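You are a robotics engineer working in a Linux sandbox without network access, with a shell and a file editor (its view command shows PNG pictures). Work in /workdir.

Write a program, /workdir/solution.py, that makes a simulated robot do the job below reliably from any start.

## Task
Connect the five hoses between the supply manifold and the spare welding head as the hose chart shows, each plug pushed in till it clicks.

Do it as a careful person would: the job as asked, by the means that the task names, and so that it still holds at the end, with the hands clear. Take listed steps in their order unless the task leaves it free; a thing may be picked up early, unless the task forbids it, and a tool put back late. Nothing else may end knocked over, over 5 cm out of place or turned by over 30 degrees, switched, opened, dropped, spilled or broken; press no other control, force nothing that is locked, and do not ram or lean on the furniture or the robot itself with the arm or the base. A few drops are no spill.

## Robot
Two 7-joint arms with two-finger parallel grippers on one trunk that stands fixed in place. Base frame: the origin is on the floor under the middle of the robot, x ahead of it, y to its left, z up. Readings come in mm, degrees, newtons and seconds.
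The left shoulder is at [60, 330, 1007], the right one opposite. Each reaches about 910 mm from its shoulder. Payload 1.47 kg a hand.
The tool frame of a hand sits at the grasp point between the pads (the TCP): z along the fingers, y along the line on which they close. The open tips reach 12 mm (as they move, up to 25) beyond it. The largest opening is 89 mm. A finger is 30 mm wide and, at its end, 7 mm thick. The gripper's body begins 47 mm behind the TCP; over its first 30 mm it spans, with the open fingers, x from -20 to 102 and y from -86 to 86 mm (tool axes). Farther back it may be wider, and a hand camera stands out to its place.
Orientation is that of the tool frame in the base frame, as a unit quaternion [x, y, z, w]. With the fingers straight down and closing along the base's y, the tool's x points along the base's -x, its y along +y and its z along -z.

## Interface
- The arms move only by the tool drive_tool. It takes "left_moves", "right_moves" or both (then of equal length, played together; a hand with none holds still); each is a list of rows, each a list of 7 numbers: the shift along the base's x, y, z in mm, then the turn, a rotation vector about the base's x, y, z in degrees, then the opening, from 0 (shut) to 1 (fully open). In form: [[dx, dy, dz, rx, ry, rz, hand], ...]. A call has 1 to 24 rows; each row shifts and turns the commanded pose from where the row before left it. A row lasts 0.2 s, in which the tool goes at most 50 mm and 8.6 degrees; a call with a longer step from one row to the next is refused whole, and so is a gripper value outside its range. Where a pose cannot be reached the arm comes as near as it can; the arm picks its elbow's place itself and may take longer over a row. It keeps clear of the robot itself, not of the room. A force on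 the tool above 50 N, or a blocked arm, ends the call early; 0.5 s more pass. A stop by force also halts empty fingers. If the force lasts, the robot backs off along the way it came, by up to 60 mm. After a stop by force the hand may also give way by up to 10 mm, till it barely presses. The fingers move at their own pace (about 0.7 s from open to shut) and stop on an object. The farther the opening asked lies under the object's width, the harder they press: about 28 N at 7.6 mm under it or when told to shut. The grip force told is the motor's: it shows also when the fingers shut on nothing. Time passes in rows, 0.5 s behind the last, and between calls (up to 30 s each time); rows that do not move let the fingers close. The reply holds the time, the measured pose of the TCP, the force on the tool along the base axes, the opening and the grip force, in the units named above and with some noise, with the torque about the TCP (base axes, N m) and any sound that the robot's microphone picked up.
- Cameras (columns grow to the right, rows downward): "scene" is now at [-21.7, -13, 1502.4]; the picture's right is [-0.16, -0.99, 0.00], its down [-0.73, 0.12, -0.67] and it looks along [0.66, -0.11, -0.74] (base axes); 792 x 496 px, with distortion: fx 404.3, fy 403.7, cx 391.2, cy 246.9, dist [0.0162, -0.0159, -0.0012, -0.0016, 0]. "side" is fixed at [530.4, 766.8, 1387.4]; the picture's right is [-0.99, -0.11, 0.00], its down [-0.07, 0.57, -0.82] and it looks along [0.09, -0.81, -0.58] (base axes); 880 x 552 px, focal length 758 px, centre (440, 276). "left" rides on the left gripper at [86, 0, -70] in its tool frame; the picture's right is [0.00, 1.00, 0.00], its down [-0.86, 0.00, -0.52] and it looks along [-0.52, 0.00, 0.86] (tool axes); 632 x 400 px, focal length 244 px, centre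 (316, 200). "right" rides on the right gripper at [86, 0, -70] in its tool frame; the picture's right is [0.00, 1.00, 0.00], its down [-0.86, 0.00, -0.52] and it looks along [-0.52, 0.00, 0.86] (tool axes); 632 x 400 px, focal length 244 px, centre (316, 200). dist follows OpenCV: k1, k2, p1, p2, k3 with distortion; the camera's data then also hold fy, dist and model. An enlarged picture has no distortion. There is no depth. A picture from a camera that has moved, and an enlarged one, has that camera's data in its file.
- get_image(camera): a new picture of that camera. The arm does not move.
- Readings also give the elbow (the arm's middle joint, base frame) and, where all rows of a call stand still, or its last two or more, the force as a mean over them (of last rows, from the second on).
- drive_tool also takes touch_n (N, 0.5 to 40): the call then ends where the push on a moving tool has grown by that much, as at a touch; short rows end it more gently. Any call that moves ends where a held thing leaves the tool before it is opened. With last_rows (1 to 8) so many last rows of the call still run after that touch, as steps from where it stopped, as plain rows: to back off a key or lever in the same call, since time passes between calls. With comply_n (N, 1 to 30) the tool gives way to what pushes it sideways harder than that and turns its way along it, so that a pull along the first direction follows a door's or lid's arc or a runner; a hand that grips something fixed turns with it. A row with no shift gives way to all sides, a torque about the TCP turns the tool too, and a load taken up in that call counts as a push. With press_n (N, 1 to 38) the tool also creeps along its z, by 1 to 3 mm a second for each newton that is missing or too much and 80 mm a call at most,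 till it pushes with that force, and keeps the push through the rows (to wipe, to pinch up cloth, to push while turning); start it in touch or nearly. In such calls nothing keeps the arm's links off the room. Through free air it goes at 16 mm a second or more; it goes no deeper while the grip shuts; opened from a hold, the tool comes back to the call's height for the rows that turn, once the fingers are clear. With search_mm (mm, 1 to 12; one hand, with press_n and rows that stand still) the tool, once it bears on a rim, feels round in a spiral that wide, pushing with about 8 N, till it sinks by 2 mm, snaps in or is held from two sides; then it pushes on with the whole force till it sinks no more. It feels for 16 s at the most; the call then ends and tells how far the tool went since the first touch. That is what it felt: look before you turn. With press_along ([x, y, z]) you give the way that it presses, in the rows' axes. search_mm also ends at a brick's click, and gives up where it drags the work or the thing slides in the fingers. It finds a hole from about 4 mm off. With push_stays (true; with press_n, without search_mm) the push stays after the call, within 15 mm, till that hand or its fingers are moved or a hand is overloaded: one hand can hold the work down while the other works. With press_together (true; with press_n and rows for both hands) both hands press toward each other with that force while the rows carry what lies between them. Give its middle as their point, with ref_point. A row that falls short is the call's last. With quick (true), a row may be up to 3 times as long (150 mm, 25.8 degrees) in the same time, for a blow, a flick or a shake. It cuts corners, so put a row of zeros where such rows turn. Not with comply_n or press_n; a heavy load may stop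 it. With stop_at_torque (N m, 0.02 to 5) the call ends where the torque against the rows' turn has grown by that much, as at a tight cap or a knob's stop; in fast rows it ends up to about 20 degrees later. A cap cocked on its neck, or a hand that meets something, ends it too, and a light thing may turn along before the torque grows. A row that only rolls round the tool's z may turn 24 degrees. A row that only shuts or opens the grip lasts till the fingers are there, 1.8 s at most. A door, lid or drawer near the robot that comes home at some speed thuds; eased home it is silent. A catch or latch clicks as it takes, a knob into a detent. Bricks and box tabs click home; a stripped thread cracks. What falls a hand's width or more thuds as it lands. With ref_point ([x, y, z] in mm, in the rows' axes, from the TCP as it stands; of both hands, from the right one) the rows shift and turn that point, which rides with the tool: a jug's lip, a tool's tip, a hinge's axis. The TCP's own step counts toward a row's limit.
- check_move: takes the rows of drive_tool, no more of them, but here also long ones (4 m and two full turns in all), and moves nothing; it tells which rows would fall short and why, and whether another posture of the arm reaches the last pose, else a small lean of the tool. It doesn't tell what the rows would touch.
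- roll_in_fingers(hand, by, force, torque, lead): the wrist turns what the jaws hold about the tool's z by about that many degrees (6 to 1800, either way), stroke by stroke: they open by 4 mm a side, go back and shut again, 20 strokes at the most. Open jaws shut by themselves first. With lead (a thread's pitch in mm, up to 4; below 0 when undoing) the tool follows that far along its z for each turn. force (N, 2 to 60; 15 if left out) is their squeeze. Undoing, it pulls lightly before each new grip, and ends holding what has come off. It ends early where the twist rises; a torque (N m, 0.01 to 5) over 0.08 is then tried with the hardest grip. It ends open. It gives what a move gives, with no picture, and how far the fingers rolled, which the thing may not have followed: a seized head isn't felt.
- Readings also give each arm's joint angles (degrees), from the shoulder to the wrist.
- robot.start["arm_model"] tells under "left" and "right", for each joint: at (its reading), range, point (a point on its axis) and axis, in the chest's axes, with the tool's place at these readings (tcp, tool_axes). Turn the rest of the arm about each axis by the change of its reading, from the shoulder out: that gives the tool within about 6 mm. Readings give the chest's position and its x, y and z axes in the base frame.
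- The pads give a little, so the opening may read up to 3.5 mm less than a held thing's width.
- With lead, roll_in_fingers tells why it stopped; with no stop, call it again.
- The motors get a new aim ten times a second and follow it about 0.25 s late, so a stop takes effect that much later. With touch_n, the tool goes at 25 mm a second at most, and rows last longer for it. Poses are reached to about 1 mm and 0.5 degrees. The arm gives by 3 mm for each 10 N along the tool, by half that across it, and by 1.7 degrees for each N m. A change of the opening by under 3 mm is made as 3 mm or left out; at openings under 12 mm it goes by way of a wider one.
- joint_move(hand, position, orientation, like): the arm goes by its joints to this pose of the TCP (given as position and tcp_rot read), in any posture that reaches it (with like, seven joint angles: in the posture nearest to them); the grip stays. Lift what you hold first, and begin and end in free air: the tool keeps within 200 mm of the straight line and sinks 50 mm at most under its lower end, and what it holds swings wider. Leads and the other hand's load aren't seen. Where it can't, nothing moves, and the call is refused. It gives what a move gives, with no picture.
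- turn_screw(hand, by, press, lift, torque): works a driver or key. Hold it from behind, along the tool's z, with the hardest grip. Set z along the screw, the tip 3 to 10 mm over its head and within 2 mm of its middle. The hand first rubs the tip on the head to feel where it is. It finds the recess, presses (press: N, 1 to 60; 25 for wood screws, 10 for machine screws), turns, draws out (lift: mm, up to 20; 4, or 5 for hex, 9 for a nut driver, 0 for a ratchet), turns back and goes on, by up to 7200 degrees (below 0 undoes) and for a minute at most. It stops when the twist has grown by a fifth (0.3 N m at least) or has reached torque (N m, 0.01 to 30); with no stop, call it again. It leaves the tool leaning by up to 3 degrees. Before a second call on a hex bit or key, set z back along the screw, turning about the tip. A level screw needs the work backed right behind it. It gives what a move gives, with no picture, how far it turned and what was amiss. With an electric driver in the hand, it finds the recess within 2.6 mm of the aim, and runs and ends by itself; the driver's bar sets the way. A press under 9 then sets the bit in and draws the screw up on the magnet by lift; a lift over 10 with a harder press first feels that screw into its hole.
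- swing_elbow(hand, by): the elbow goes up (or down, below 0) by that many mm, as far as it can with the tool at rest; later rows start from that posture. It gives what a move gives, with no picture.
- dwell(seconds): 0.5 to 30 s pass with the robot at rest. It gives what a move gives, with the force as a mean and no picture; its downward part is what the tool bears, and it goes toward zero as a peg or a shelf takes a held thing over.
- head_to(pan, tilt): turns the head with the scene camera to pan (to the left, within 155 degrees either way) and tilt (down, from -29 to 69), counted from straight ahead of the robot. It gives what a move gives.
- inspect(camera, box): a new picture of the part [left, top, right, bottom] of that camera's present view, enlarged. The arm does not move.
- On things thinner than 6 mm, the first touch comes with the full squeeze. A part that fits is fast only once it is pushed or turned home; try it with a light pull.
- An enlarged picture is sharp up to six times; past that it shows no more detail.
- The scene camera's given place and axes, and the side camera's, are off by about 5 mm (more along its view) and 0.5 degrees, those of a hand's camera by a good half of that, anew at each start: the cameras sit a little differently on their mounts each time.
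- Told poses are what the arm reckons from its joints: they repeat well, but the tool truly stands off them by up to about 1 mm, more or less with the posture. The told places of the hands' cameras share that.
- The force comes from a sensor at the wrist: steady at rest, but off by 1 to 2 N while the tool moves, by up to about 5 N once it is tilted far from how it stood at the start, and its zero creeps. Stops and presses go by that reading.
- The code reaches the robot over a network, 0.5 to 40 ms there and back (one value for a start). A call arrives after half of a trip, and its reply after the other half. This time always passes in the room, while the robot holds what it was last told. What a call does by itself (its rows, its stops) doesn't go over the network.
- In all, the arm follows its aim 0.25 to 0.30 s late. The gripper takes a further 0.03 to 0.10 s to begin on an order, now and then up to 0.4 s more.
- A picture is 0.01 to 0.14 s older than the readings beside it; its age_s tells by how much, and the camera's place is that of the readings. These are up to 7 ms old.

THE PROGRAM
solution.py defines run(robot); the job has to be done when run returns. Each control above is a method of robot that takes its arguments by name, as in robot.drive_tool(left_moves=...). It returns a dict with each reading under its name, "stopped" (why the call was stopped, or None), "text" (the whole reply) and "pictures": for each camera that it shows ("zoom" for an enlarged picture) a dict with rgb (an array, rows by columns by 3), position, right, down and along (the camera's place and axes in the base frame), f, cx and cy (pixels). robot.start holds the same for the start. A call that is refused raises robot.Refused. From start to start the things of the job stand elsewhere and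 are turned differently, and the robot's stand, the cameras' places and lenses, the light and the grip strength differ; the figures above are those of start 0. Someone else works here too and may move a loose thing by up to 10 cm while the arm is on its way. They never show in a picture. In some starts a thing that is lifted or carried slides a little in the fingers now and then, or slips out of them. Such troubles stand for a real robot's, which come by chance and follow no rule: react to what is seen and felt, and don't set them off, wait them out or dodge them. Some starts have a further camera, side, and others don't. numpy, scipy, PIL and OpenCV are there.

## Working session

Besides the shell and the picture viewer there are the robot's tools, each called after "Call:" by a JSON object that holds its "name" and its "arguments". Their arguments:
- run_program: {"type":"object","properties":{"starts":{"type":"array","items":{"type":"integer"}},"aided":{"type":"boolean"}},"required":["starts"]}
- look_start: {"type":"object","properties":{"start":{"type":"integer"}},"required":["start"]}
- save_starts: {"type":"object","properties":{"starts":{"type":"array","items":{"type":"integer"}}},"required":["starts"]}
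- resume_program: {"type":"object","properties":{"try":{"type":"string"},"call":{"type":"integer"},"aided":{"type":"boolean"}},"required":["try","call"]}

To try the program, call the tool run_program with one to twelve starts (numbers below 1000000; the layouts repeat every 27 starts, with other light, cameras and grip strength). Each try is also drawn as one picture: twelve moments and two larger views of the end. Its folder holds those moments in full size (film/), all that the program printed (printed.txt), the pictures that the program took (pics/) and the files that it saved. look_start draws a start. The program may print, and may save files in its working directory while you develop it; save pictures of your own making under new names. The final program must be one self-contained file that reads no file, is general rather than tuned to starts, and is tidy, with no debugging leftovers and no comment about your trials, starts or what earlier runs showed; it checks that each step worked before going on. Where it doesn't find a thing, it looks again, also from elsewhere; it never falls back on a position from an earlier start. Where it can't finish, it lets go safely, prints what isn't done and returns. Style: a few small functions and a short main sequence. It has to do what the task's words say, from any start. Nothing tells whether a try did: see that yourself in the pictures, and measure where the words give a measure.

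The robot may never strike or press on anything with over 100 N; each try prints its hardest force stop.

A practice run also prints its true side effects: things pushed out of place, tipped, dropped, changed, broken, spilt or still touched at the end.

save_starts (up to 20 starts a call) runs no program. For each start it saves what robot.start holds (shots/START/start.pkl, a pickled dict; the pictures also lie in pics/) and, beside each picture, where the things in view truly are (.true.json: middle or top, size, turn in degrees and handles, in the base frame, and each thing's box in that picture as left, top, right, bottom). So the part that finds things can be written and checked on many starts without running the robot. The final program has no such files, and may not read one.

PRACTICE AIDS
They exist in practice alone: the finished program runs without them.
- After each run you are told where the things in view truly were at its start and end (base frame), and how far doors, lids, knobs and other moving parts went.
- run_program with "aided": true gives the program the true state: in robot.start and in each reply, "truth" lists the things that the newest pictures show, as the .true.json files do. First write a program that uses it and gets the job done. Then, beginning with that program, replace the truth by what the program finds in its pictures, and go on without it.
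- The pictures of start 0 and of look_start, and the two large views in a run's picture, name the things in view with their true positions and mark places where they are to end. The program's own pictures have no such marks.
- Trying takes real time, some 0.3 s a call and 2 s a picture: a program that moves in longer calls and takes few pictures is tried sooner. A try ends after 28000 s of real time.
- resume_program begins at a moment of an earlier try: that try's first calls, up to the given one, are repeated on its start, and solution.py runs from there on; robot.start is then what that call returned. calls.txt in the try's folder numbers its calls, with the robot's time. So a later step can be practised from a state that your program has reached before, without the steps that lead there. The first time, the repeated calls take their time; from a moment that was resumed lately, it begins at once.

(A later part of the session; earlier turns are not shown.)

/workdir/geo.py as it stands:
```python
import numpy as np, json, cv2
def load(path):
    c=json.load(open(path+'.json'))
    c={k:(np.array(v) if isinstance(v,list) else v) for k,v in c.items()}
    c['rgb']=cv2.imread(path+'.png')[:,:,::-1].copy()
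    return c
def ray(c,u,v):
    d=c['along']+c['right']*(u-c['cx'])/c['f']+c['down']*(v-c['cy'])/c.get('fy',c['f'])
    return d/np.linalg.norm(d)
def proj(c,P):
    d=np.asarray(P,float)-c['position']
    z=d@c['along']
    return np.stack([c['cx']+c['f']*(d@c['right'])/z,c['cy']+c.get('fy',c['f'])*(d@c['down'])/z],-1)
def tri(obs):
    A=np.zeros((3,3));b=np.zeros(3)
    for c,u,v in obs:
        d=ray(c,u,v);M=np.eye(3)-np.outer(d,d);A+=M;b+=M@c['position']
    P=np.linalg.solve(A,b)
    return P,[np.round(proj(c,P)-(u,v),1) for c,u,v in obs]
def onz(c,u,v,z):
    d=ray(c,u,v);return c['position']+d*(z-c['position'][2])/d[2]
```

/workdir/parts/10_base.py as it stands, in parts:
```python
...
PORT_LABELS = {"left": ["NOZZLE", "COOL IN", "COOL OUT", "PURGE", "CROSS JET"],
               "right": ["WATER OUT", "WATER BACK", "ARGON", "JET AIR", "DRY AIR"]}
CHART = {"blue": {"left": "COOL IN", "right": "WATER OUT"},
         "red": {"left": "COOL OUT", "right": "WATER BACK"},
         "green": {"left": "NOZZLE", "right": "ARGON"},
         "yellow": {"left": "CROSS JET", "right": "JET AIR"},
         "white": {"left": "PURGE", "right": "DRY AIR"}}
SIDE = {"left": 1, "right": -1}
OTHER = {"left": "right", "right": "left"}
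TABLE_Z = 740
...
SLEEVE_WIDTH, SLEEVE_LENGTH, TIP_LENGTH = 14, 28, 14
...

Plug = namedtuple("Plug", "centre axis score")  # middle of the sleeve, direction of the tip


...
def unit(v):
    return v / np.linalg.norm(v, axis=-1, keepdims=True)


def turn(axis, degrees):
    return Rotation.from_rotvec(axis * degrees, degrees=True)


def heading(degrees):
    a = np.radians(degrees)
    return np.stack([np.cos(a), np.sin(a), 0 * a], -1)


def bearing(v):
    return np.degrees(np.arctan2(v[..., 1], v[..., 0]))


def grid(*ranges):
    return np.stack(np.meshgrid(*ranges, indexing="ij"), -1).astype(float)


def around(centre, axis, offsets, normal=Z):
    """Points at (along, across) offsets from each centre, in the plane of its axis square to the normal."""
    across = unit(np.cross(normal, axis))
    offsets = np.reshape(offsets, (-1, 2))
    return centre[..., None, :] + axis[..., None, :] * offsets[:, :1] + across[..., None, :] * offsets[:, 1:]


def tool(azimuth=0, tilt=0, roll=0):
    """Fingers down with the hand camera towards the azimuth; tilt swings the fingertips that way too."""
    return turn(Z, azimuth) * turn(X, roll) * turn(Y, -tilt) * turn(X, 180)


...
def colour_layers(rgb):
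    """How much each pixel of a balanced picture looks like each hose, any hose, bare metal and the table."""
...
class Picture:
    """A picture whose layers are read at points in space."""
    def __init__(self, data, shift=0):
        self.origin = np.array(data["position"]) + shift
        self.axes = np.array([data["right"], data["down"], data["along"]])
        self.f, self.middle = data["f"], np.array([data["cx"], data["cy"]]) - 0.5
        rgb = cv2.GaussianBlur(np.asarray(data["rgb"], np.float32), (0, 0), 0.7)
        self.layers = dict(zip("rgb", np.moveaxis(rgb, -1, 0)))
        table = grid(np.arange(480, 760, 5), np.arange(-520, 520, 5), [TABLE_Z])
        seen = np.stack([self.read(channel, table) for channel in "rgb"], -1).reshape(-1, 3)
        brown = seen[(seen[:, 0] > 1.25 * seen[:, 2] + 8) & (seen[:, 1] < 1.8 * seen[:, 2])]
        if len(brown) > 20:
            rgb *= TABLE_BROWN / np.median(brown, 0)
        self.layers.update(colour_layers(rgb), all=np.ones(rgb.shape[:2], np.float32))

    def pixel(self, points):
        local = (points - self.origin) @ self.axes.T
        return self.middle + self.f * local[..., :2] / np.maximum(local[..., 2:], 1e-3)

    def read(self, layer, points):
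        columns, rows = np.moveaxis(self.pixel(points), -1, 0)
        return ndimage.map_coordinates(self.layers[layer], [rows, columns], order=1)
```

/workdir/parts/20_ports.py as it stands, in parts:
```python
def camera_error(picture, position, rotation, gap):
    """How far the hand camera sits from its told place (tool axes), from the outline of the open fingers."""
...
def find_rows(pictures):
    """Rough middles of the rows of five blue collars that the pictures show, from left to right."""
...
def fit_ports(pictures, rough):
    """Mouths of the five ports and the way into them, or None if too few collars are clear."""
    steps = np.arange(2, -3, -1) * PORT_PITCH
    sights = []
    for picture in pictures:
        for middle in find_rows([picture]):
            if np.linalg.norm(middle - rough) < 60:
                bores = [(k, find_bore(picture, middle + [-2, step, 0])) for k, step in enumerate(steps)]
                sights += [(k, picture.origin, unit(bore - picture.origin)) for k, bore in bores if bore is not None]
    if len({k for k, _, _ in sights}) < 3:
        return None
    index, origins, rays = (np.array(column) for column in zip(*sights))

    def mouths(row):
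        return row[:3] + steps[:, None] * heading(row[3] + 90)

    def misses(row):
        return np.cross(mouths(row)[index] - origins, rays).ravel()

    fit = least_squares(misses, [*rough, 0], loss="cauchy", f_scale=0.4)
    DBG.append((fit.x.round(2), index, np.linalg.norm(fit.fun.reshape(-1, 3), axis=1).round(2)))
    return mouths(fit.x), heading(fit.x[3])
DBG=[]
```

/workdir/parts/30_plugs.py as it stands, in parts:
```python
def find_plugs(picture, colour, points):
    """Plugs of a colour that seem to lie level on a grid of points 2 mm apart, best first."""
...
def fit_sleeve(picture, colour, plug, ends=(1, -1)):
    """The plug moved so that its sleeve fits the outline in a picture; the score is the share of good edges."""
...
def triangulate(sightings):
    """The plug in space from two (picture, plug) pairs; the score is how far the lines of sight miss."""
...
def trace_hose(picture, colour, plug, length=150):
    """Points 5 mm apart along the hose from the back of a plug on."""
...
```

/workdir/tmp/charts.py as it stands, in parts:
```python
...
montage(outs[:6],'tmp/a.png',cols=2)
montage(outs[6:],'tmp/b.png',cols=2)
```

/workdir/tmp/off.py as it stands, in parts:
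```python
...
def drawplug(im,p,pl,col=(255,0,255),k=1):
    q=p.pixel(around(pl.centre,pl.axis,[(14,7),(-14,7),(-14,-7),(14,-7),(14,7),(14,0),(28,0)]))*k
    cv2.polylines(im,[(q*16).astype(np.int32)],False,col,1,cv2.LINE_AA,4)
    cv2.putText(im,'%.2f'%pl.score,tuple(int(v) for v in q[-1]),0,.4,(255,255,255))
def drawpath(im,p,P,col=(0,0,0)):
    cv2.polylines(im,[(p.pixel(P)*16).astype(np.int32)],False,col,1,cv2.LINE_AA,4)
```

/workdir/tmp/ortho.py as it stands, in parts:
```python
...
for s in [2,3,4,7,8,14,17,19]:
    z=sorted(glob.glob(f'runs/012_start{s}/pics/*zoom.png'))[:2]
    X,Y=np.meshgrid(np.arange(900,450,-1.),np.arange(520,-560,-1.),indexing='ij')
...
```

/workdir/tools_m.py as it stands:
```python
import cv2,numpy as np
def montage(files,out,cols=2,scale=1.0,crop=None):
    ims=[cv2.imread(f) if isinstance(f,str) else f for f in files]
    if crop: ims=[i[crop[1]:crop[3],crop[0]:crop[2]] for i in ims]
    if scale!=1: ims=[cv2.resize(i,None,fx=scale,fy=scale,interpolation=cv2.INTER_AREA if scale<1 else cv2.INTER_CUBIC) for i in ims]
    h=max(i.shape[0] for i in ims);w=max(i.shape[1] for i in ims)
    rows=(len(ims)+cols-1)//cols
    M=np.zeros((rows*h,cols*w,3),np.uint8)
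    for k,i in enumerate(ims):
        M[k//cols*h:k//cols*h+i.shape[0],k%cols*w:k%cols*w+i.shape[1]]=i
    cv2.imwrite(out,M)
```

View /workdir/tmp/a.png

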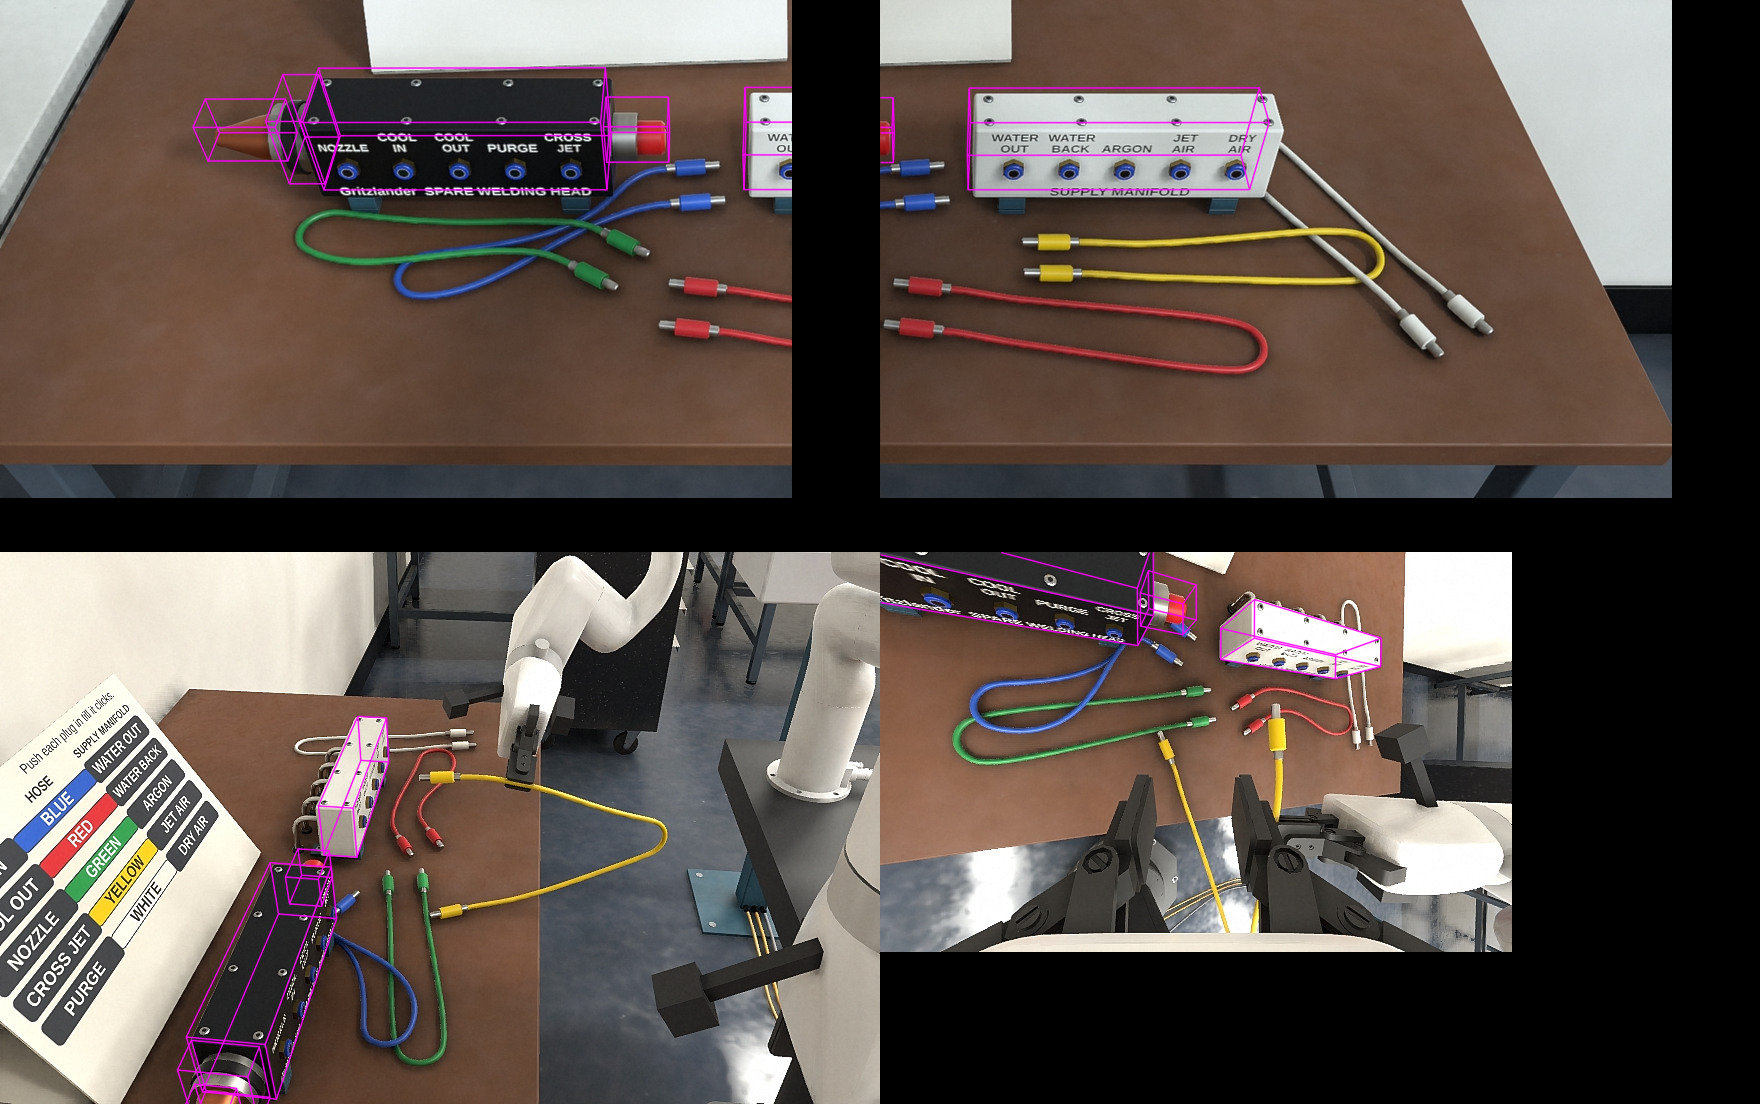

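```bash
cd /workdir && python3 - <<'E'
s=open('parts/20_ports.py').read()
s=s.replace("    DBG.append((fit.x.round(2), index, np.linalg.norm(fit.fun.reshape(-1, 3), axis=1).round(2)))\n","").replace("DBG=[]\n","")
s=s.replace("    return mouths(fit.x), heading(fit.x[3])","    return Block(mouths(fit.x), heading(fit.x[3]))")
s=s.replace('"""Mouths of the five ports and the way into them, or None if too few collars are clear."""','"""The block whose row of ports lies near a rough place, or None if too few collars are clear."""')
open('parts/20_ports.py','w').write(s)
s=open('parts/10_base.py').read()
s=s.replace('''Plug = namedtuple("Plug", "centre axis score")  # middle of the sleeve, direction of the tip
''','''# Boxes round the solid parts of each block, from the mouth of its middle port: (inward, left, up).
SOLIDS = {"left": [((8, -131, -40), (82, 131, 42)), ((10, 131, -38), (80, 220, 38)), ((22, -186, -26), (68, -131, 24))],
          "right": [((8, -135, -40), (100, 135, 42))]}

FULL_OPEN = 89
FINGER_REACH = 25  # of the nearly shut fingertips beyond the TCP
ARM_REACH = 705  # from the shoulder, level, with the fingers pointing down
HANDOVER = np.array([655.0, 0.0, 920.0])
PLUG_TILT = 30  # of the fingers while they hold a plug level
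PLUG_SEAT = np.array([16.0, 0.0, -9.0])  # of the level sleeve from the TCP: its front end clears the fingers

Block = namedtuple("Block", "mouths axis")  # of the five ports, and the way into them
Plug = namedtuple("Plug", "centre axis score")  # middle of the sleeve, direction of the tip
Spot = namedtuple("Spot", "cost colour hand point azimuth plug")  # where to grip a hose; no plug: only to drag it


class Setback(Exception):
    """A step did not work; the hands let go and the job goes on from a new look."""
''')
s=s.replace('''def grid(''','''def nearest_turn(degrees, to):
    return degrees + 360 * round((to - degrees) / 360)


def grid(''')
s=s.replace('''    def read(self''','''    def box(self, points):
        """The part of the picture that holds these points."""
        pixels = np.clip(self.pixel(points).reshape(-1, 2), 0, self.layers["r"].shape[::-1])
        return [int(value) for value in (*pixels.min(0), *pixels.max(0))]

    def read(self''')
s=s.replace('''        self.layers.update(colour_layers(rgb), all=np.ones(rgb.shape[:2], np.float32))''','''        self.layers.update(colour_layers(rgb))''')
open('parts/10_base.py','w').write(s)
E
cat > parts/40_arm.py <<'E'


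# ---------------------------------------------------------------- one arm

class Arm:
    """Moves, grip and camera of one hand. Its azimuth counts on through whole turns of the wrist."""

    def __init__(self, robot, name):
        self.robot, self.name, self.side = robot, name, SIDE[name]
        self.shoulder = np.array([60, 330 * self.side, 1007])
        self.opening, self.camera_error = FULL_OPEN, np.zeros(3)
        self.azimuth = self.side * robot.start[name + "_joint angles"][6]
        self.note(robot.start)
        self.first_view = Picture(robot.start["pictures"][name]), self.position, self.rotation

    def note(self, reply):
        self.position = np.array(reply[self.name + "_position"])
        self.rotation = Rotation.from_quat(reply[self.name + "_tcp_rot"])
        self.gap = reply[self.name + "_finger_gap"]
        self.force = np.array(reply[self.name + "_contact_force"])
        self.azimuth = nearest_turn(bearing(self.rotation.apply(X)), self.azimuth)

    def drive(self, shifts, turns=None, **options):
        """Play rows of shifts and turns; returns the last reply, which tells of any stop."""
        turns = np.zeros_like(shifts) if turns is None else turns
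        rows = np.c_[shifts, turns, np.full(len(shifts), self.opening / FULL_OPEN)].tolist()
        for first in range(0, len(rows), 24):
            reply = self.robot.drive_tool(**{self.name + "_moves": rows[first:first + 24]}, **options)
            self.note(reply)
            if reply["stopped"]:
                break
        return reply

    def move(self, position, rotation=None, azimuth=None, step=40, slack=6, **options):
        """Go straight to a pose, the wrist turning to that azimuth; a stop or a miss is a setback."""
        if rotation is None:
            rotation, azimuth = self.rotation, self.azimuth
        azimuth = nearest_turn(bearing(rotation.apply(X)), azimuth or 0)
        lean = turn(Z, -self.azimuth) * self.rotation
        swing = (turn(Z, -azimuth) * rotation * lean.inv()).as_rotvec(degrees=True)
        spin, shift = azimuth - self.azimuth, position - self.position
        count = int(max(np.linalg.norm(shift) / step, (abs(spin) + np.linalg.norm(swing)) / min(7, step / 2))) + 1
        parts = np.linspace(0, 1, count + 1)[:, None]
        poses = turn(Z, self.azimuth + parts * spin) * turn(swing, parts) * lean
        turns = (poses[1:] * poses[:-1].inv()).as_rotvec(degrees=True)
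        reply = self.drive(np.tile(shift / count, (count, 1)), turns, **options)
        if reply["stopped"] or np.linalg.norm(position - self.position) > slack:
            raise Setback(f"the {self.name} hand did not arrive ({reply['stopped'] or 'out of reach'})")

    def carry(self, position, rotation=None, azimuth=None):
        """Move with a hose in the fingers, stopping where it catches."""
        self.move(position, rotation, azimuth, step=10, touch_n=12)
        if self.gap < 3:
            raise Setback(f"the hose slipped from the {self.name} hand")

    def grip(self, opening):
        self.opening = opening
        self.drive(np.zeros((1, 3)))

    def back_out(self, distance):
        self.move(self.position - distance * self.rotation.apply(Z), step=20, slack=np.inf)

    def park(self):
        """Rise clear of the work and go where the head camera sees the whole table."""
        if self.position[2] < 890:
            self.move(np.r_[self.position[:2], 900], step=25, slack=np.inf)
        self.move(np.array([340, 480 * self.side, 1000]), tool(), slack=np.inf)

    def look(self, points=None):
        """A picture from the hand camera, enlarged round the points if there are any."""
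        if points is None:
            data = self.robot.get_image(camera=self.name)["pictures"][self.name]
        else:
            picture, position, rotation = self.first_view
            box = picture.box(position + (rotation * self.rotation.inv()).apply(points.reshape(-1, 3) - self.position))
            data = self.robot.inspect(camera=self.name, box=box)["pictures"]["zoom"]
        return Picture(data, self.rotation.apply(self.camera_error))

    def to_tool(self, plug):
        return plug._replace(centre=self.rotation.inv().apply(plug.centre - self.position),
                             axis=self.rotation.inv().apply(plug.axis))

    def to_base(self, plug):
        return plug._replace(centre=self.position + self.rotation.apply(plug.centre), axis=self.rotation.apply(plug.axis))
E
cat > parts/50_cell.py <<'E'


# ---------------------------------------------------------------- the table and where to grip

def level_patch(centre, half_x, half_y, step=2):
    return centre + grid(np.arange(-half_x, half_x + 1, step), np.arange(-half_y, half_y + 1, step), [0])[:, :, 0]


class Bench:
    """The two blocks, which ports are filled, and the search for places to grip a hose."""

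    def __init__(self, blocks, arms):
        self.blocks, self.arms = blocks, arms
        self.connected = set()  # (colour, hand)
        self.failed = []  # spots at which a try went wrong

    def port(self, colour, hand):
        block = self.blocks[hand]
        return block.mouths[PORT_LABELS[hand].index(CHART[colour][hand])], block.axis

    def open_ends(self):
        return [(colour, hand) for colour in CHART for hand in SIDE if (colour, hand) not in self.connected]

    def solid(self, points, margin=0):
        """Whether any of the points lies in a block or in a connected plug."""
        boxes = [(block.mouths[2], block.axis, box) for hand, block in self.blocks.items() for box in SOLIDS[hand]]
        boxes += [(*self.port(*end), ((-40, -7, -7), (8, 7, 7))) for end in self.connected]
        for origin, axis, (low, high) in boxes:
            local = (points - origin) @ np.array([axis, np.cross(Z, axis), Z]).T
            if ((local > np.subtract(low, margin)) & (local < np.add(high, margin))).all(-1).any():
                return True
        return False

    def hidden(self, picture, point):
        return self.solid(point + np.arange(0, 200, 3)[:, None] * unit(picture.origin - point), 2)

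    def rate(self, picture, colour, hand, point, way):
        """The cost of gripping the hose at a point with the hand camera that way, and the hand's azimuth."""
        arm = self.arms[hand]
        reach = np.linalg.norm((point - arm.shoulder)[:2])
        easy = bearing(point - arm.shoulder) - 22 * arm.side
        wanted = nearest_turn(bearing(way), easy)
        azimuth = np.clip(wanted, easy - 160, easy + 160)
        fingers = around(point + 55 * Z, heading(azimuth), grid([-16, 0, 16], np.linspace(-45, 45, 7)))
        body = around(point + 78 * Z, heading(azimuth), np.r_[grid([-30, 0, 30], np.linspace(-62, 62, 7)).reshape(-1, 2),
                                                             grid([55, 80, 104], [-20, 20]).reshape(-1, 2)])
        if reach > ARM_REACH or self.solid(np.r_[fingers, body], 7) \
                or picture.read(colour, around(point, way, grid([-10, -5, 0, 5, 10], [0]))).mean() < 0.6:
            return np.inf, azimuth
        pads = around(point, heading(azimuth), grid(np.arange(-18, 19, 3), [-21, -17, -13, -9, 9, 13, 17, 21]))
        clutter = np.maximum(picture.read("hose", pads), picture.read("metal", pads)).mean()
        failures = sum(3 if np.linalg.norm(spot.point - point) < 30 else 0.7 for spot in self.failed if spot.colour == colour)
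        return (25 * clutter + 8 * (1 - picture.read("table", pads).mean()) + ((wanted - azimuth) / 15) ** 2
                + max(0, reach - 660) / 30 + failures), azimuth

    def plug_spots(self, picture, colour, area):
        """Places a little behind a loose plug, for the hand that passes it to the hand of an open port."""
        holders = [hand for hand in SIDE if (colour, OTHER[hand]) not in self.connected]
        for plug in find_plugs(picture, colour, area + 7 * Z):
            if self.hidden(picture, plug.centre):
                continue
            path = trace_hose(picture, colour, plug)
            path += (path - picture.origin) * 4 / (picture.origin[2] - path[0, 2])
            unseen = np.cumsum(1 - picture.read(colour, path))
            for i in range(10, 25):
                way = unit(path[i - 3] - path[i + 3])
                bend = np.degrees(np.arccos(np.clip(way @ plug.axis, -1, 1)))
                shape = ((5 * i - 70) / 35) ** 2 + (bend / 30) ** 2 + 0.5 * (unseen[i] - unseen[1]) + 10 * max(0, 1 - plug.score)
                for hand in holders:
                    cost, azimuth = self.rate(picture, colour, hand, path[i], way)
                    yield Spot(cost + shape, colour, hand, path[i], azimuth, plug)

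    def drag_spots(self, picture, colour, area):
        """Places anywhere on a hose by which it can be drawn into the open."""
        points = area + 3 * Z
        ridge = ndimage.gaussian_filter(picture.read(colour, points), 1.5)
        points = points[(ridge > 0.45) & (ridge < 0.95) & ((ridge == ndimage.maximum_filter(ridge, (1, 5)))
                                                           | (ridge == ndimage.maximum_filter(ridge, (5, 1))))]
        centres, ways = np.broadcast_arrays(points[:, None], heading(np.arange(0, 180, 7.5)))
        scores = (picture.read(colour, around(centres, ways, grid(np.arange(-21, 22, 7), [-2, 2]))).mean(-1)
                  * picture.read("table", around(centres, ways, grid([-14, 0, 14], [-10, 10]))).mean(-1))
        fixed = [self.port(colour, hand)[0] for hand in SIDE if (colour, hand) in self.connected]
        pieces = np.flatnonzero(scores.max(1, initial=0) > 0.6)
        for i in pieces[::len(pieces) // 60 + 1]:
            if self.hidden(picture, points[i]):
                continue
            tether = sum(max(0, 170 - np.linalg.norm(points[i] - mouth)) / 20 for mouth in fixed)
            for hand in SIDE:
                for sense in (1, -1):
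                    cost, azimuth = self.rate(picture, colour, hand, points[i], sense * ways[i, scores[i].argmax()])
                    yield Spot(cost + DRAG_COST + tether + abs(azimuth) / 200 + abs(points[i, 0] - 670) / 60,
                               colour, hand, points[i], azimuth, None)

    def best_spot(self, pictures):
        """The cheapest spot on the hoses still to do, a hose that is half done first; None if there is none."""
        area = level_patch(np.array([660, 0, TABLE_Z]), 220, 560)
        spots = []
        for colour in {colour for colour, _ in self.open_ends()}:
            wait = WAIT[colour] - 12 * any((colour, hand) in self.connected for hand in SIDE)
            found = [spot for picture in pictures for spot in self.plug_spots(picture, colour, area)]
            if min([spot.cost for spot in found], default=np.inf) > DRAG_COST:
                found += [spot for picture in pictures for spot in self.drag_spots(picture, colour, area)]
            spots += [(spot.cost + wait, spot) for spot in found if np.isfinite(spot.cost)]
        return min(spots, key=lambda pair: pair[0])[1] if spots else None
E
cat > parts/60_steps.py <<'E'


# ---------------------------------------------------------------- steps

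def scene_pictures(robot, boxes, shifts):
    return [Picture(robot.inspect(camera="scene", box=box)["pictures"]["zoom"], shift) for box, shift in zip(boxes, shifts)]


def look_down(arm, camera, points=None):
    """Put the hand camera at a place, looking straight down, and take a picture."""
    rotation = tool(0, PLUG_TILT)
    arm.move(camera - rotation.apply(CAMERA_MOUNT), rotation, slack=np.inf)
    return arm.look(points)


def measure_block(arm, rough):
    """Calibrate the hand camera on the fingers and find the ports in the posture that fills them."""
    picture = look_down(arm, rough + [-90, 0, 220])
    arm.camera_error = camera_error(picture, arm.position, arm.rotation, arm.gap)
    picture.origin += arm.rotation.apply(arm.camera_error)
    block = fit_ports([picture], rough)
    middle = rough if block is None else block.mouths[2]
    pictures = []
    for aside in (-40, 40, 0):
        pictures.append(look_down(arm, middle + [-80, aside, 175], level_patch(middle, 40, 125, 5)))
        block = fit_ports(pictures, middle)
        if block is not None and len(pictures) > 1:
            break
    return block


def pick_hose(bench, spot):
    """Look at the spot from above, grip the hose there and lift it; returns the spot as it was seen."""
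    arm = bench.arms[spot.hand]
    arm.opening = 24
    ahead = heading(spot.azimuth)
    arm.move(spot.point + 55 * ahead + 175 * Z, tool(spot.azimuth), spot.azimuth, slack=np.inf)
    picture = arm.look()
    area = level_patch(np.r_[spot.point[:2], TABLE_Z], *[30 if spot.plug is None else 180] * 2)
    finder = bench.drag_spots if spot.plug is None else bench.plug_spots
    near = [seen for seen in finder(picture, spot.colour, area)
            if seen.hand == spot.hand and abs(seen.azimuth - spot.azimuth) < 60 and seen.cost < spot.cost + 6]
    if not near:
        raise Setback(f"no place to grip the {spot.colour} hose where it was seen")
    spot = min(near, key=lambda seen: seen.cost + np.linalg.norm(seen.point - spot.point) / 40)
    touch = np.r_[spot.point[:2], TABLE_Z + FINGER_REACH]
    arm.move(touch + 125 * Z, tool(spot.azimuth), spot.azimuth)
    arm.move(touch + 40 * Z, step=20)
    way = touch + 4 * Z - arm.position
    arm.drive(np.r_[np.tile(way / 12, (12, 1)), np.tile(-0.7 * Z, (12, 1))], touch_n=4)
    if arm.position[2] > touch[2] + 8:
        raise Setback(f"something is in the way of the {spot.colour} hose")
    arm.grip(0)
    if not 3.5 < arm.gap < 8:
        raise Setback(f"the fingers closed to {arm.gap} mm instead of on the {spot.colour} hose")
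    return spot


def drag_hose(arm, spot):
    """Draw the hose away from the blocks and towards the middle of the table."""
    target = np.array([540, np.clip(spot.point[1], -300, 300), TABLE_Z + 60])
    if np.linalg.norm((target - spot.point)[:2]) < 60:
        target = np.array([600, spot.point[1] + 90 * arm.side * (1 if spot.point[1] * arm.side < 200 else -1), TABLE_Z + 60])
    arm.carry(arm.position + 20 * Z)
    arm.carry(target)


def present_plug(holder, spot):
    """Hold the plug level at the handover place, the hand rolled out of the way; returns where it should be."""
    plug = holder.to_tool(spot.plug)
    length = np.linalg.norm(plug.centre[:2])
    droop = 0.43 * (length - 57)
    bend = np.clip(bearing(plug.axis), -35, 35)
    rotation = turn(Y, -droop) * tool(roll=-85 * holder.side) * turn(Z, -bend)
    sag = np.radians(droop) * 0.55 * length * Z
    holder.carry(holder.position + 25 * Z)
    holder.carry(np.array([min(holder.position[0], 590), 0.7 * holder.position[1], 860]))
    position = HANDOVER + sag - rotation.apply(plug.centre)
    holder.carry(position, rotation)
    return holder.to_base(plug).centre - sag


def find_held_plug(taker, colour, near):
    """Find the plug that the other hand holds up, from two places above it."""
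    sightings = []
    for aside in (75, 0):
        picture = look_down(taker, near + [-10, aside * taker.side, 195], level_patch(near, 75, 70, 5))
        plugs = [fit_sleeve(picture, colour, plug) for plug in find_plugs(picture, colour, level_patch(near, 50, 50))
                 if plug.axis[0] > 0.3]
        plugs = [plug for plug in plugs if plug.score > 0.4 and abs(plug.centre[2] - near[2]) < 60]
        if not plugs:
            raise Setback(f"the {colour} plug is not seen in the air")
        sightings.append((picture, min(plugs, key=lambda plug: np.linalg.norm(plug.centre - near))))
        near = sightings[-1][1].centre
    plug = triangulate(sightings)
    if plug.score > 3 or plug.axis[0] < 0.7:
        raise Setback(f"the {colour} plug does not hang well")
    return plug


def take_plug(taker, holder, colour, near):
    """Take the plug by its sleeve and free the other hand; returns the plug in the tool's axes."""
    taker.opening = 36
    plug = find_held_plug(taker, colour, near)
    aim = turn(Z, bearing(plug.axis)) * turn(Y, -np.degrees(np.arcsin(plug.axis[2])))
    rotation = aim * tool(0, PLUG_TILT, -10 * taker.side)
    position = plug.centre - (rotation * tool(0, PLUG_TILT).inv()).apply(PLUG_SEAT)
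    taker.move(position - 50 * rotation.apply(Z), rotation, step=20)
    taker.move(position, rotation, step=8, slack=3)
    taker.grip(0)
    if not 11 < taker.gap < 16:
        raise Setback(f"the fingers closed to {taker.gap} mm instead of on the {colour} plug")
    plug = taker.to_tool(plug)
    holder.grip(30)
    holder.back_out(90)
    holder.park()
    return plug


def recheck_plug(arm, colour, held):
    """Where the plug sits in the fingers now, in the tool's axes."""
    was = arm.to_base(held._replace(centre=held.centre * [1, 0, 1], axis=unit(held.axis * [1, 0, 1])))
    picture = arm.look(level_patch(was.centre + 8 * was.axis, 32, 24))
    seen = fit_sleeve(picture, colour, was)
    if seen.score < 0.3:
        raise Setback(f"the {colour} plug is not seen in the fingers")
    depth, new_depth = (np.linalg.norm(plug.centre - picture.origin) for plug in (was, seen))
    if abs(new_depth - depth) < 4:
        seen = seen._replace(centre=picture.origin + (seen.centre - picture.origin) * depth / new_depth)
    return arm.to_tool(seen)


def enter_port(arm, colour, held, mouth, axis):
    """Carry the plug to its port and poke gently round the place until the tip goes in."""
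    def pose(depth, offset=(0, 0)):
        level = tool(bearing(axis), PLUG_TILT)
        rotation = Rotation.align_vectors([axis], [level.apply(held.axis)])[0] * level
        tip = held.centre + (SLEEVE_LENGTH / 2 + TIP_LENGTH) * held.axis
        return mouth + depth * axis + offset[0] * np.cross(Z, axis) + offset[1] * Z - rotation.apply(tip), rotation

    position, rotation = pose(-22)
    arm.carry(position + 70 * Z, rotation)
    arm.carry(position)
    held = recheck_plug(arm, colour, held)
    arm.move(*pose(-6), step=5)
    offsets = [(1.5 * i + 0.75 * (j % 2), 1.3 * j) for i in range(-2, 3) for j in range(-4, 5)]
    for offset in sorted(offsets, key=lambda o: np.hypot(1.7 * o[0], o[1]))[:18]:
        start = pose(-3, offset)[0]
        arm.drive(np.r_[np.tile((start - arm.position) / 4, (4, 1)), np.tile(0.7 * axis, (15, 1))], touch_n=9)
        if (arm.position - pose(0)[0]) @ axis > 4:
            return
        arm.move(arm.position + ((start - arm.position) @ axis) * axis, step=3)
    raise Setback(f"the {colour} plug does not find its port")


def push_home(arm, axis):
    """Push the entered plug until it clicks, taking it farther back if the fingers cannot get it there."""
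    for _ in range(2):
        slack = arm.force
        reply = arm.drive(np.tile(0.9 * axis, (24, 1)), touch_n=26)
        arm.drive(np.tile(-0.05 * max(0, (slack - arm.force) @ axis) * axis, (3, 1)))
        if "snap" in reply["text"]:
            return
        arm.grip(22)
        arm.move(arm.position - 12 * axis, step=5)
        arm.grip(0)
    raise Setback("the plug did not click")


def let_go(arm):
    """Lay down what the hand holds, clear of the blocks, and park it."""
    if arm.opening == 0 and arm.gap > 3:
        place = np.array([min(arm.position[0], 600), arm.position[1], TABLE_Z + 55])
        try:
            if arm.position[2] > TABLE_Z + 75:
                arm.carry(np.r_[place[:2], arm.position[2]], tool(arm.azimuth), arm.azimuth)
                arm.carry(place)
        except Setback:
            pass
    if arm.opening == 0:
        arm.grip(24)
    arm.park()


def connect_end(bench, spot):
    holder, taker = bench.arms[spot.hand], bench.arms[OTHER[spot.hand]]
    spot = pick_hose(bench, spot)
    if spot.plug is None:
        drag_hose(holder, spot)
        let_go(holder)
        return
    held = take_plug(taker, holder, spot.colour, present_plug(holder, spot))
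    mouth, axis = bench.port(spot.colour, taker.name)
    enter_port(taker, spot.colour, held, mouth, axis)
    push_home(taker, axis)
    bench.connected.add((spot.colour, taker.name))
    print(f"{spot.colour} hose clicked into {CHART[spot.colour][taker.name]}")
    taker.grip(24)
    taker.back_out(70)
    taker.park()


def run(robot):
    arms = {hand: Arm(robot, hand) for hand in SIDE}
    for arm in arms.values():
        arm.park()
    robot.head_to(pan=0, tilt=50)
    scene = Picture(robot.get_image(camera="scene")["pictures"]["scene"])
    boxes = [scene.box(level_patch(np.array([660, 260 * side, TABLE_Z]), 220, 320, 20)) for side in SIDE.values()]
    pictures = scene_pictures(robot, boxes, [0, 0])
    blocks, shifts = {}, []
    for arm, rough in zip(arms.values(), find_rows(pictures)):
        blocks[arm.name] = measure_block(arm, rough)
        arm.park()
        seen = fit_ports(pictures, rough)
        shifts.append(0 if seen is None else blocks[arm.name].mouths[2] - seen.mouths[2])
    bench = Bench(blocks, arms)
    for _ in range(MAX_TRIES):
        if not bench.open_ends():
            break
        spot = bench.best_spot(scene_pictures(robot, boxes, shifts))
        if spot is None:
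            break
        try:
            connect_end(bench, spot)
        except Setback as setback:
            print("setback:", setback)
            bench.failed.append(spot)
            for arm in sorted(arms.values(), key=lambda arm: arm.opening == 0):
                let_go(arm)
    for colour, hand in bench.open_ends():
        print(f"not done: {colour} hose to {CHART[colour][hand]}")
E
python3 - <<'E'
s=open('/workdir/parts/10_base.py').read()
s=s.replace('''HANDOVER =''','''CAMERA_MOUNT = np.array([86.0, 0.0, -70.0])
HANDOVER =''')
s=s.replace('''
Block = named''','''
DRAG_COST = 6
WAIT = {"blue": 0, "red": 0, "yellow": 0, "white": 8, "green": 6}  # hoses that span other ports go on later
MAX_TRIES = 18

Block = named''')
open('/workdir/parts/10_base.py','w').write(s)
E
cat > parts/90_dev.py <<'E'


# ======== dev logging ========
import time as _time
np.set_printoptions(precision=2, suppress=True, linewidth=200)
_T0 = _time.time(); _N = [0]; _CLK = [0]; _LAST = {}
def _fmt(v):
    if isinstance(v, Plug): return 'Plug(%s %s %.2f)' % (v.centre, v.axis.round(3).tolist(), v.score)
    if isinstance(v, Spot): return 'Spot(%.1f %s %s %s az%.0f %s)' % (v.cost, v.colour, v.hand, v.point.round(), v.azimuth, _fmt(v.plug))
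    if isinstance(v, Block): return 'Block(%s yaw %.2f)' % (v.mouths[2], bearing(v.axis))
    if isinstance(v, list): return '[' + ', '.join(map(_fmt, v)) + ']'
    return str(v)
def _log(*a): print('  #%d t%.0f' % (_N[0], _CLK[0]), *a)
def _wrap(owner, name):
    f = getattr(owner, name) if owner else globals()[name]
    def g(*a, **k):
        r = f(*a, **k); _log(name, '->', _fmt(r)); return r
    setattr(owner, name, g) if owner else globals().__setitem__(name, g)
for _n in 'camera_error fit_ports find_rows pick_hose present_plug fit_sleeve triangulate take_plug recheck_plug'.split(): _wrap(None, _n)
_wrap(Bench, 'best_spot')
class _Robot:
    def __init__(s, r): s.r = r; s.start = r.start
    def __getattr__(s, n):
        if n == 'Refused': return s.r.Refused
        def f(**k):
            r = getattr(s.r, n)(**k); _N[0] += 1; _CLK[0] = r.get('clock', _CLK[0])
            extra = [l[:120] for l in r['text'].split('\n') if l and not l.startswith(('left_', 'right_', 'chest', 'head pan', 'clock', 'left joints', 'right joints'))]
            if n == 'drive_tool':
                h = 'left' if 'left_moves' in k else 'right'; rows = np.array(k[h + '_moves'])
                print('      .%d t%.0f %s n%d d%s %s-> %s F%s gap%.1f q%s %s' % (_N[0], _CLK[0], h[0], len(rows), rows[:, :3].sum(0).round(1), 'T%s ' % k['touch_n'] if 'touch_n' in k else '',
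                      r[h + '_position'], r[h + '_contact_force'], r[h + '_finger_gap'], np.round(r[h + '_joint angles']).astype(int).tolist(), extra or ''))
            else:
                print('      .%d %s %s' % (_N[0], n, k))
                if 'truth' in r: print('        truth', [(t['name'][0], t['centre'], t.get('tilt')) for t in r['truth'] if t['name'].endswith('plug') and t['centre'][2] > 765])
            return r
        return f
_run = run
def run(robot):
    _run(_Robot(robot)); print('END calls', _N[0], 'clock', _CLK[0], 'real', round(_time.time() - _T0))
E
cat > build.sh <<'E'
#!/bin/bash
cd /workdir
if [ "$1" = final ]; then cat parts/[0-8]*.py > solution.py; else cat parts/[0-9]*.py > solution.py; fi
python3 -m py_compile solution.py && wc -l solution.py
E
chmod +x build.sh; ./build.sh
cat > tmp/f.py <<'E'
from off import *
import time,types
outs=[]
arms={h:types.SimpleNamespace(side=SIDE[h],shoulder=np.array([60,330*SIDE[h],1007])) for h in SIDE}
blocks={h:Block(np.array([[725.5,y+k*48,798] for k in (2,1,0,-1,-2)]),X) for h,y in (('left',220),('right',-160))}
area = level_patch(np.array([660, 0, TABLE_Z]), 220, 560)
for s in [2,3,4,7,8,14,17,19]:
    d=f'runs/012_start{s}/pics/'
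    cs=[load(d+n) for n in ('009_zoom','010_zoom')];ps=[Picture(c) for c in cs]
    for p,r,h in zip(list(ps),find_rows(ps),SIDE):
        b=fit_ports(ps,r);sh=blocks[h].mouths[2]-b.mouths[2] if b else 0;print(s,h,sh)
        p.shift=sh
    for p in ps: p.origin=p.origin+p.shift
    B=Bench(blocks,arms)
    for c,p in zip(cs,ps):
        im=c['rgb'][:,:,::-1].copy()
        for col in CHART:
            for pl in find_plugs(p,col,area+7*Z):
                if not B.hidden(p,pl.centre): drawplug(im,p,pl);drawpath(im,p,trace_hose(p,col,pl))
            for f,cc in ((B.plug_spots,(0,255,0)),(B.drag_spots,(255,255,0))):
                sp=[x for x in f(p,col,area) if np.isfinite(x.cost)]
                if sp:
                    x=min(sp,key=lambda x:x.cost)
                    drawpath(im,p,around(x.point,heading(x.azimuth),[(15,19),(-15,19),(-15,-19),(15,-19),(25,0),(15,19)]),cc)
                    cv2.putText(im,'%s%.1f'%(x.hand[0],x.cost),tuple(int(v) for v in p.pixel(x.point)+(10,25)),0,.45,cc)
        outs.append(im[60:470])
    t=time.time();x=B.best_spot(ps);print(x.colour,x.cost,x.point,round(time.time()-t,1))
montage(outs[:8],'tmp/a.png',2);montage(outs[8:],'tmp/b.png',2)
E
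python3 tmp/f.py
```

```text
748 solution.py
2 left [17.58184829  5.46037939 -7.713799  ]
2 right [19.8856737   5.56523784 -8.93964319]
yellow 0.017776875012860977 [ 654.02594251 -194.79075992  743.        ] 1.1
3 left [-1.61612277  0.74719405  3.22053458]
3 right [-0.96398237  0.89830306 -0.35307507]
yellow 5.26599900729723 [606.67342458 -60.17475805 743.        ] 0.9
4 left [2.82770314 6.28852011 4.16579579]
4 right [ 6.73503221  6.46718875 -1.65800387]
yellow 0.004444895844096613 [ 543.12475756 -124.52091514  743.        ] 0.9
7 left [ 1.55165272 -9.18305935 -0.60380443]
7 right [-3.44789781 -9.41225387  4.08466098]
red 0.0002776367562103749 [574.03645444 -68.45619166 743.        ] 0.9
8 left [-2.8238308  -6.09886495 12.15721992]
8 right [-5.99508168 -6.43735933 16.21427549]
red 0.0 [567.51832167 -70.67833336 743.        ] 0.8
14 left [-5.51767978  2.83475426 -3.67728731]
14 right [-3.03114839  2.90694498 -6.7708737 ]
yellow 1.314021345649604 [633.34742468 -34.52080537 743.        ] 0.8
17 left [-1.49675206  0.09631084  3.46373752]
17 right [0.30378422 0.09525618 1.30368562]
yellow 0.0002781448647506996 [ 579.19567105 -179.13613643  743.        ] 0.9
19 left [ -1.36492362  -3.10395669 -19.94138569]
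19 right [ -3.79706691  -3.38025143 -14.18252013]
blue 0.01591401383280379 [648.75151626 279.87720435 743.        ] 1.0
```

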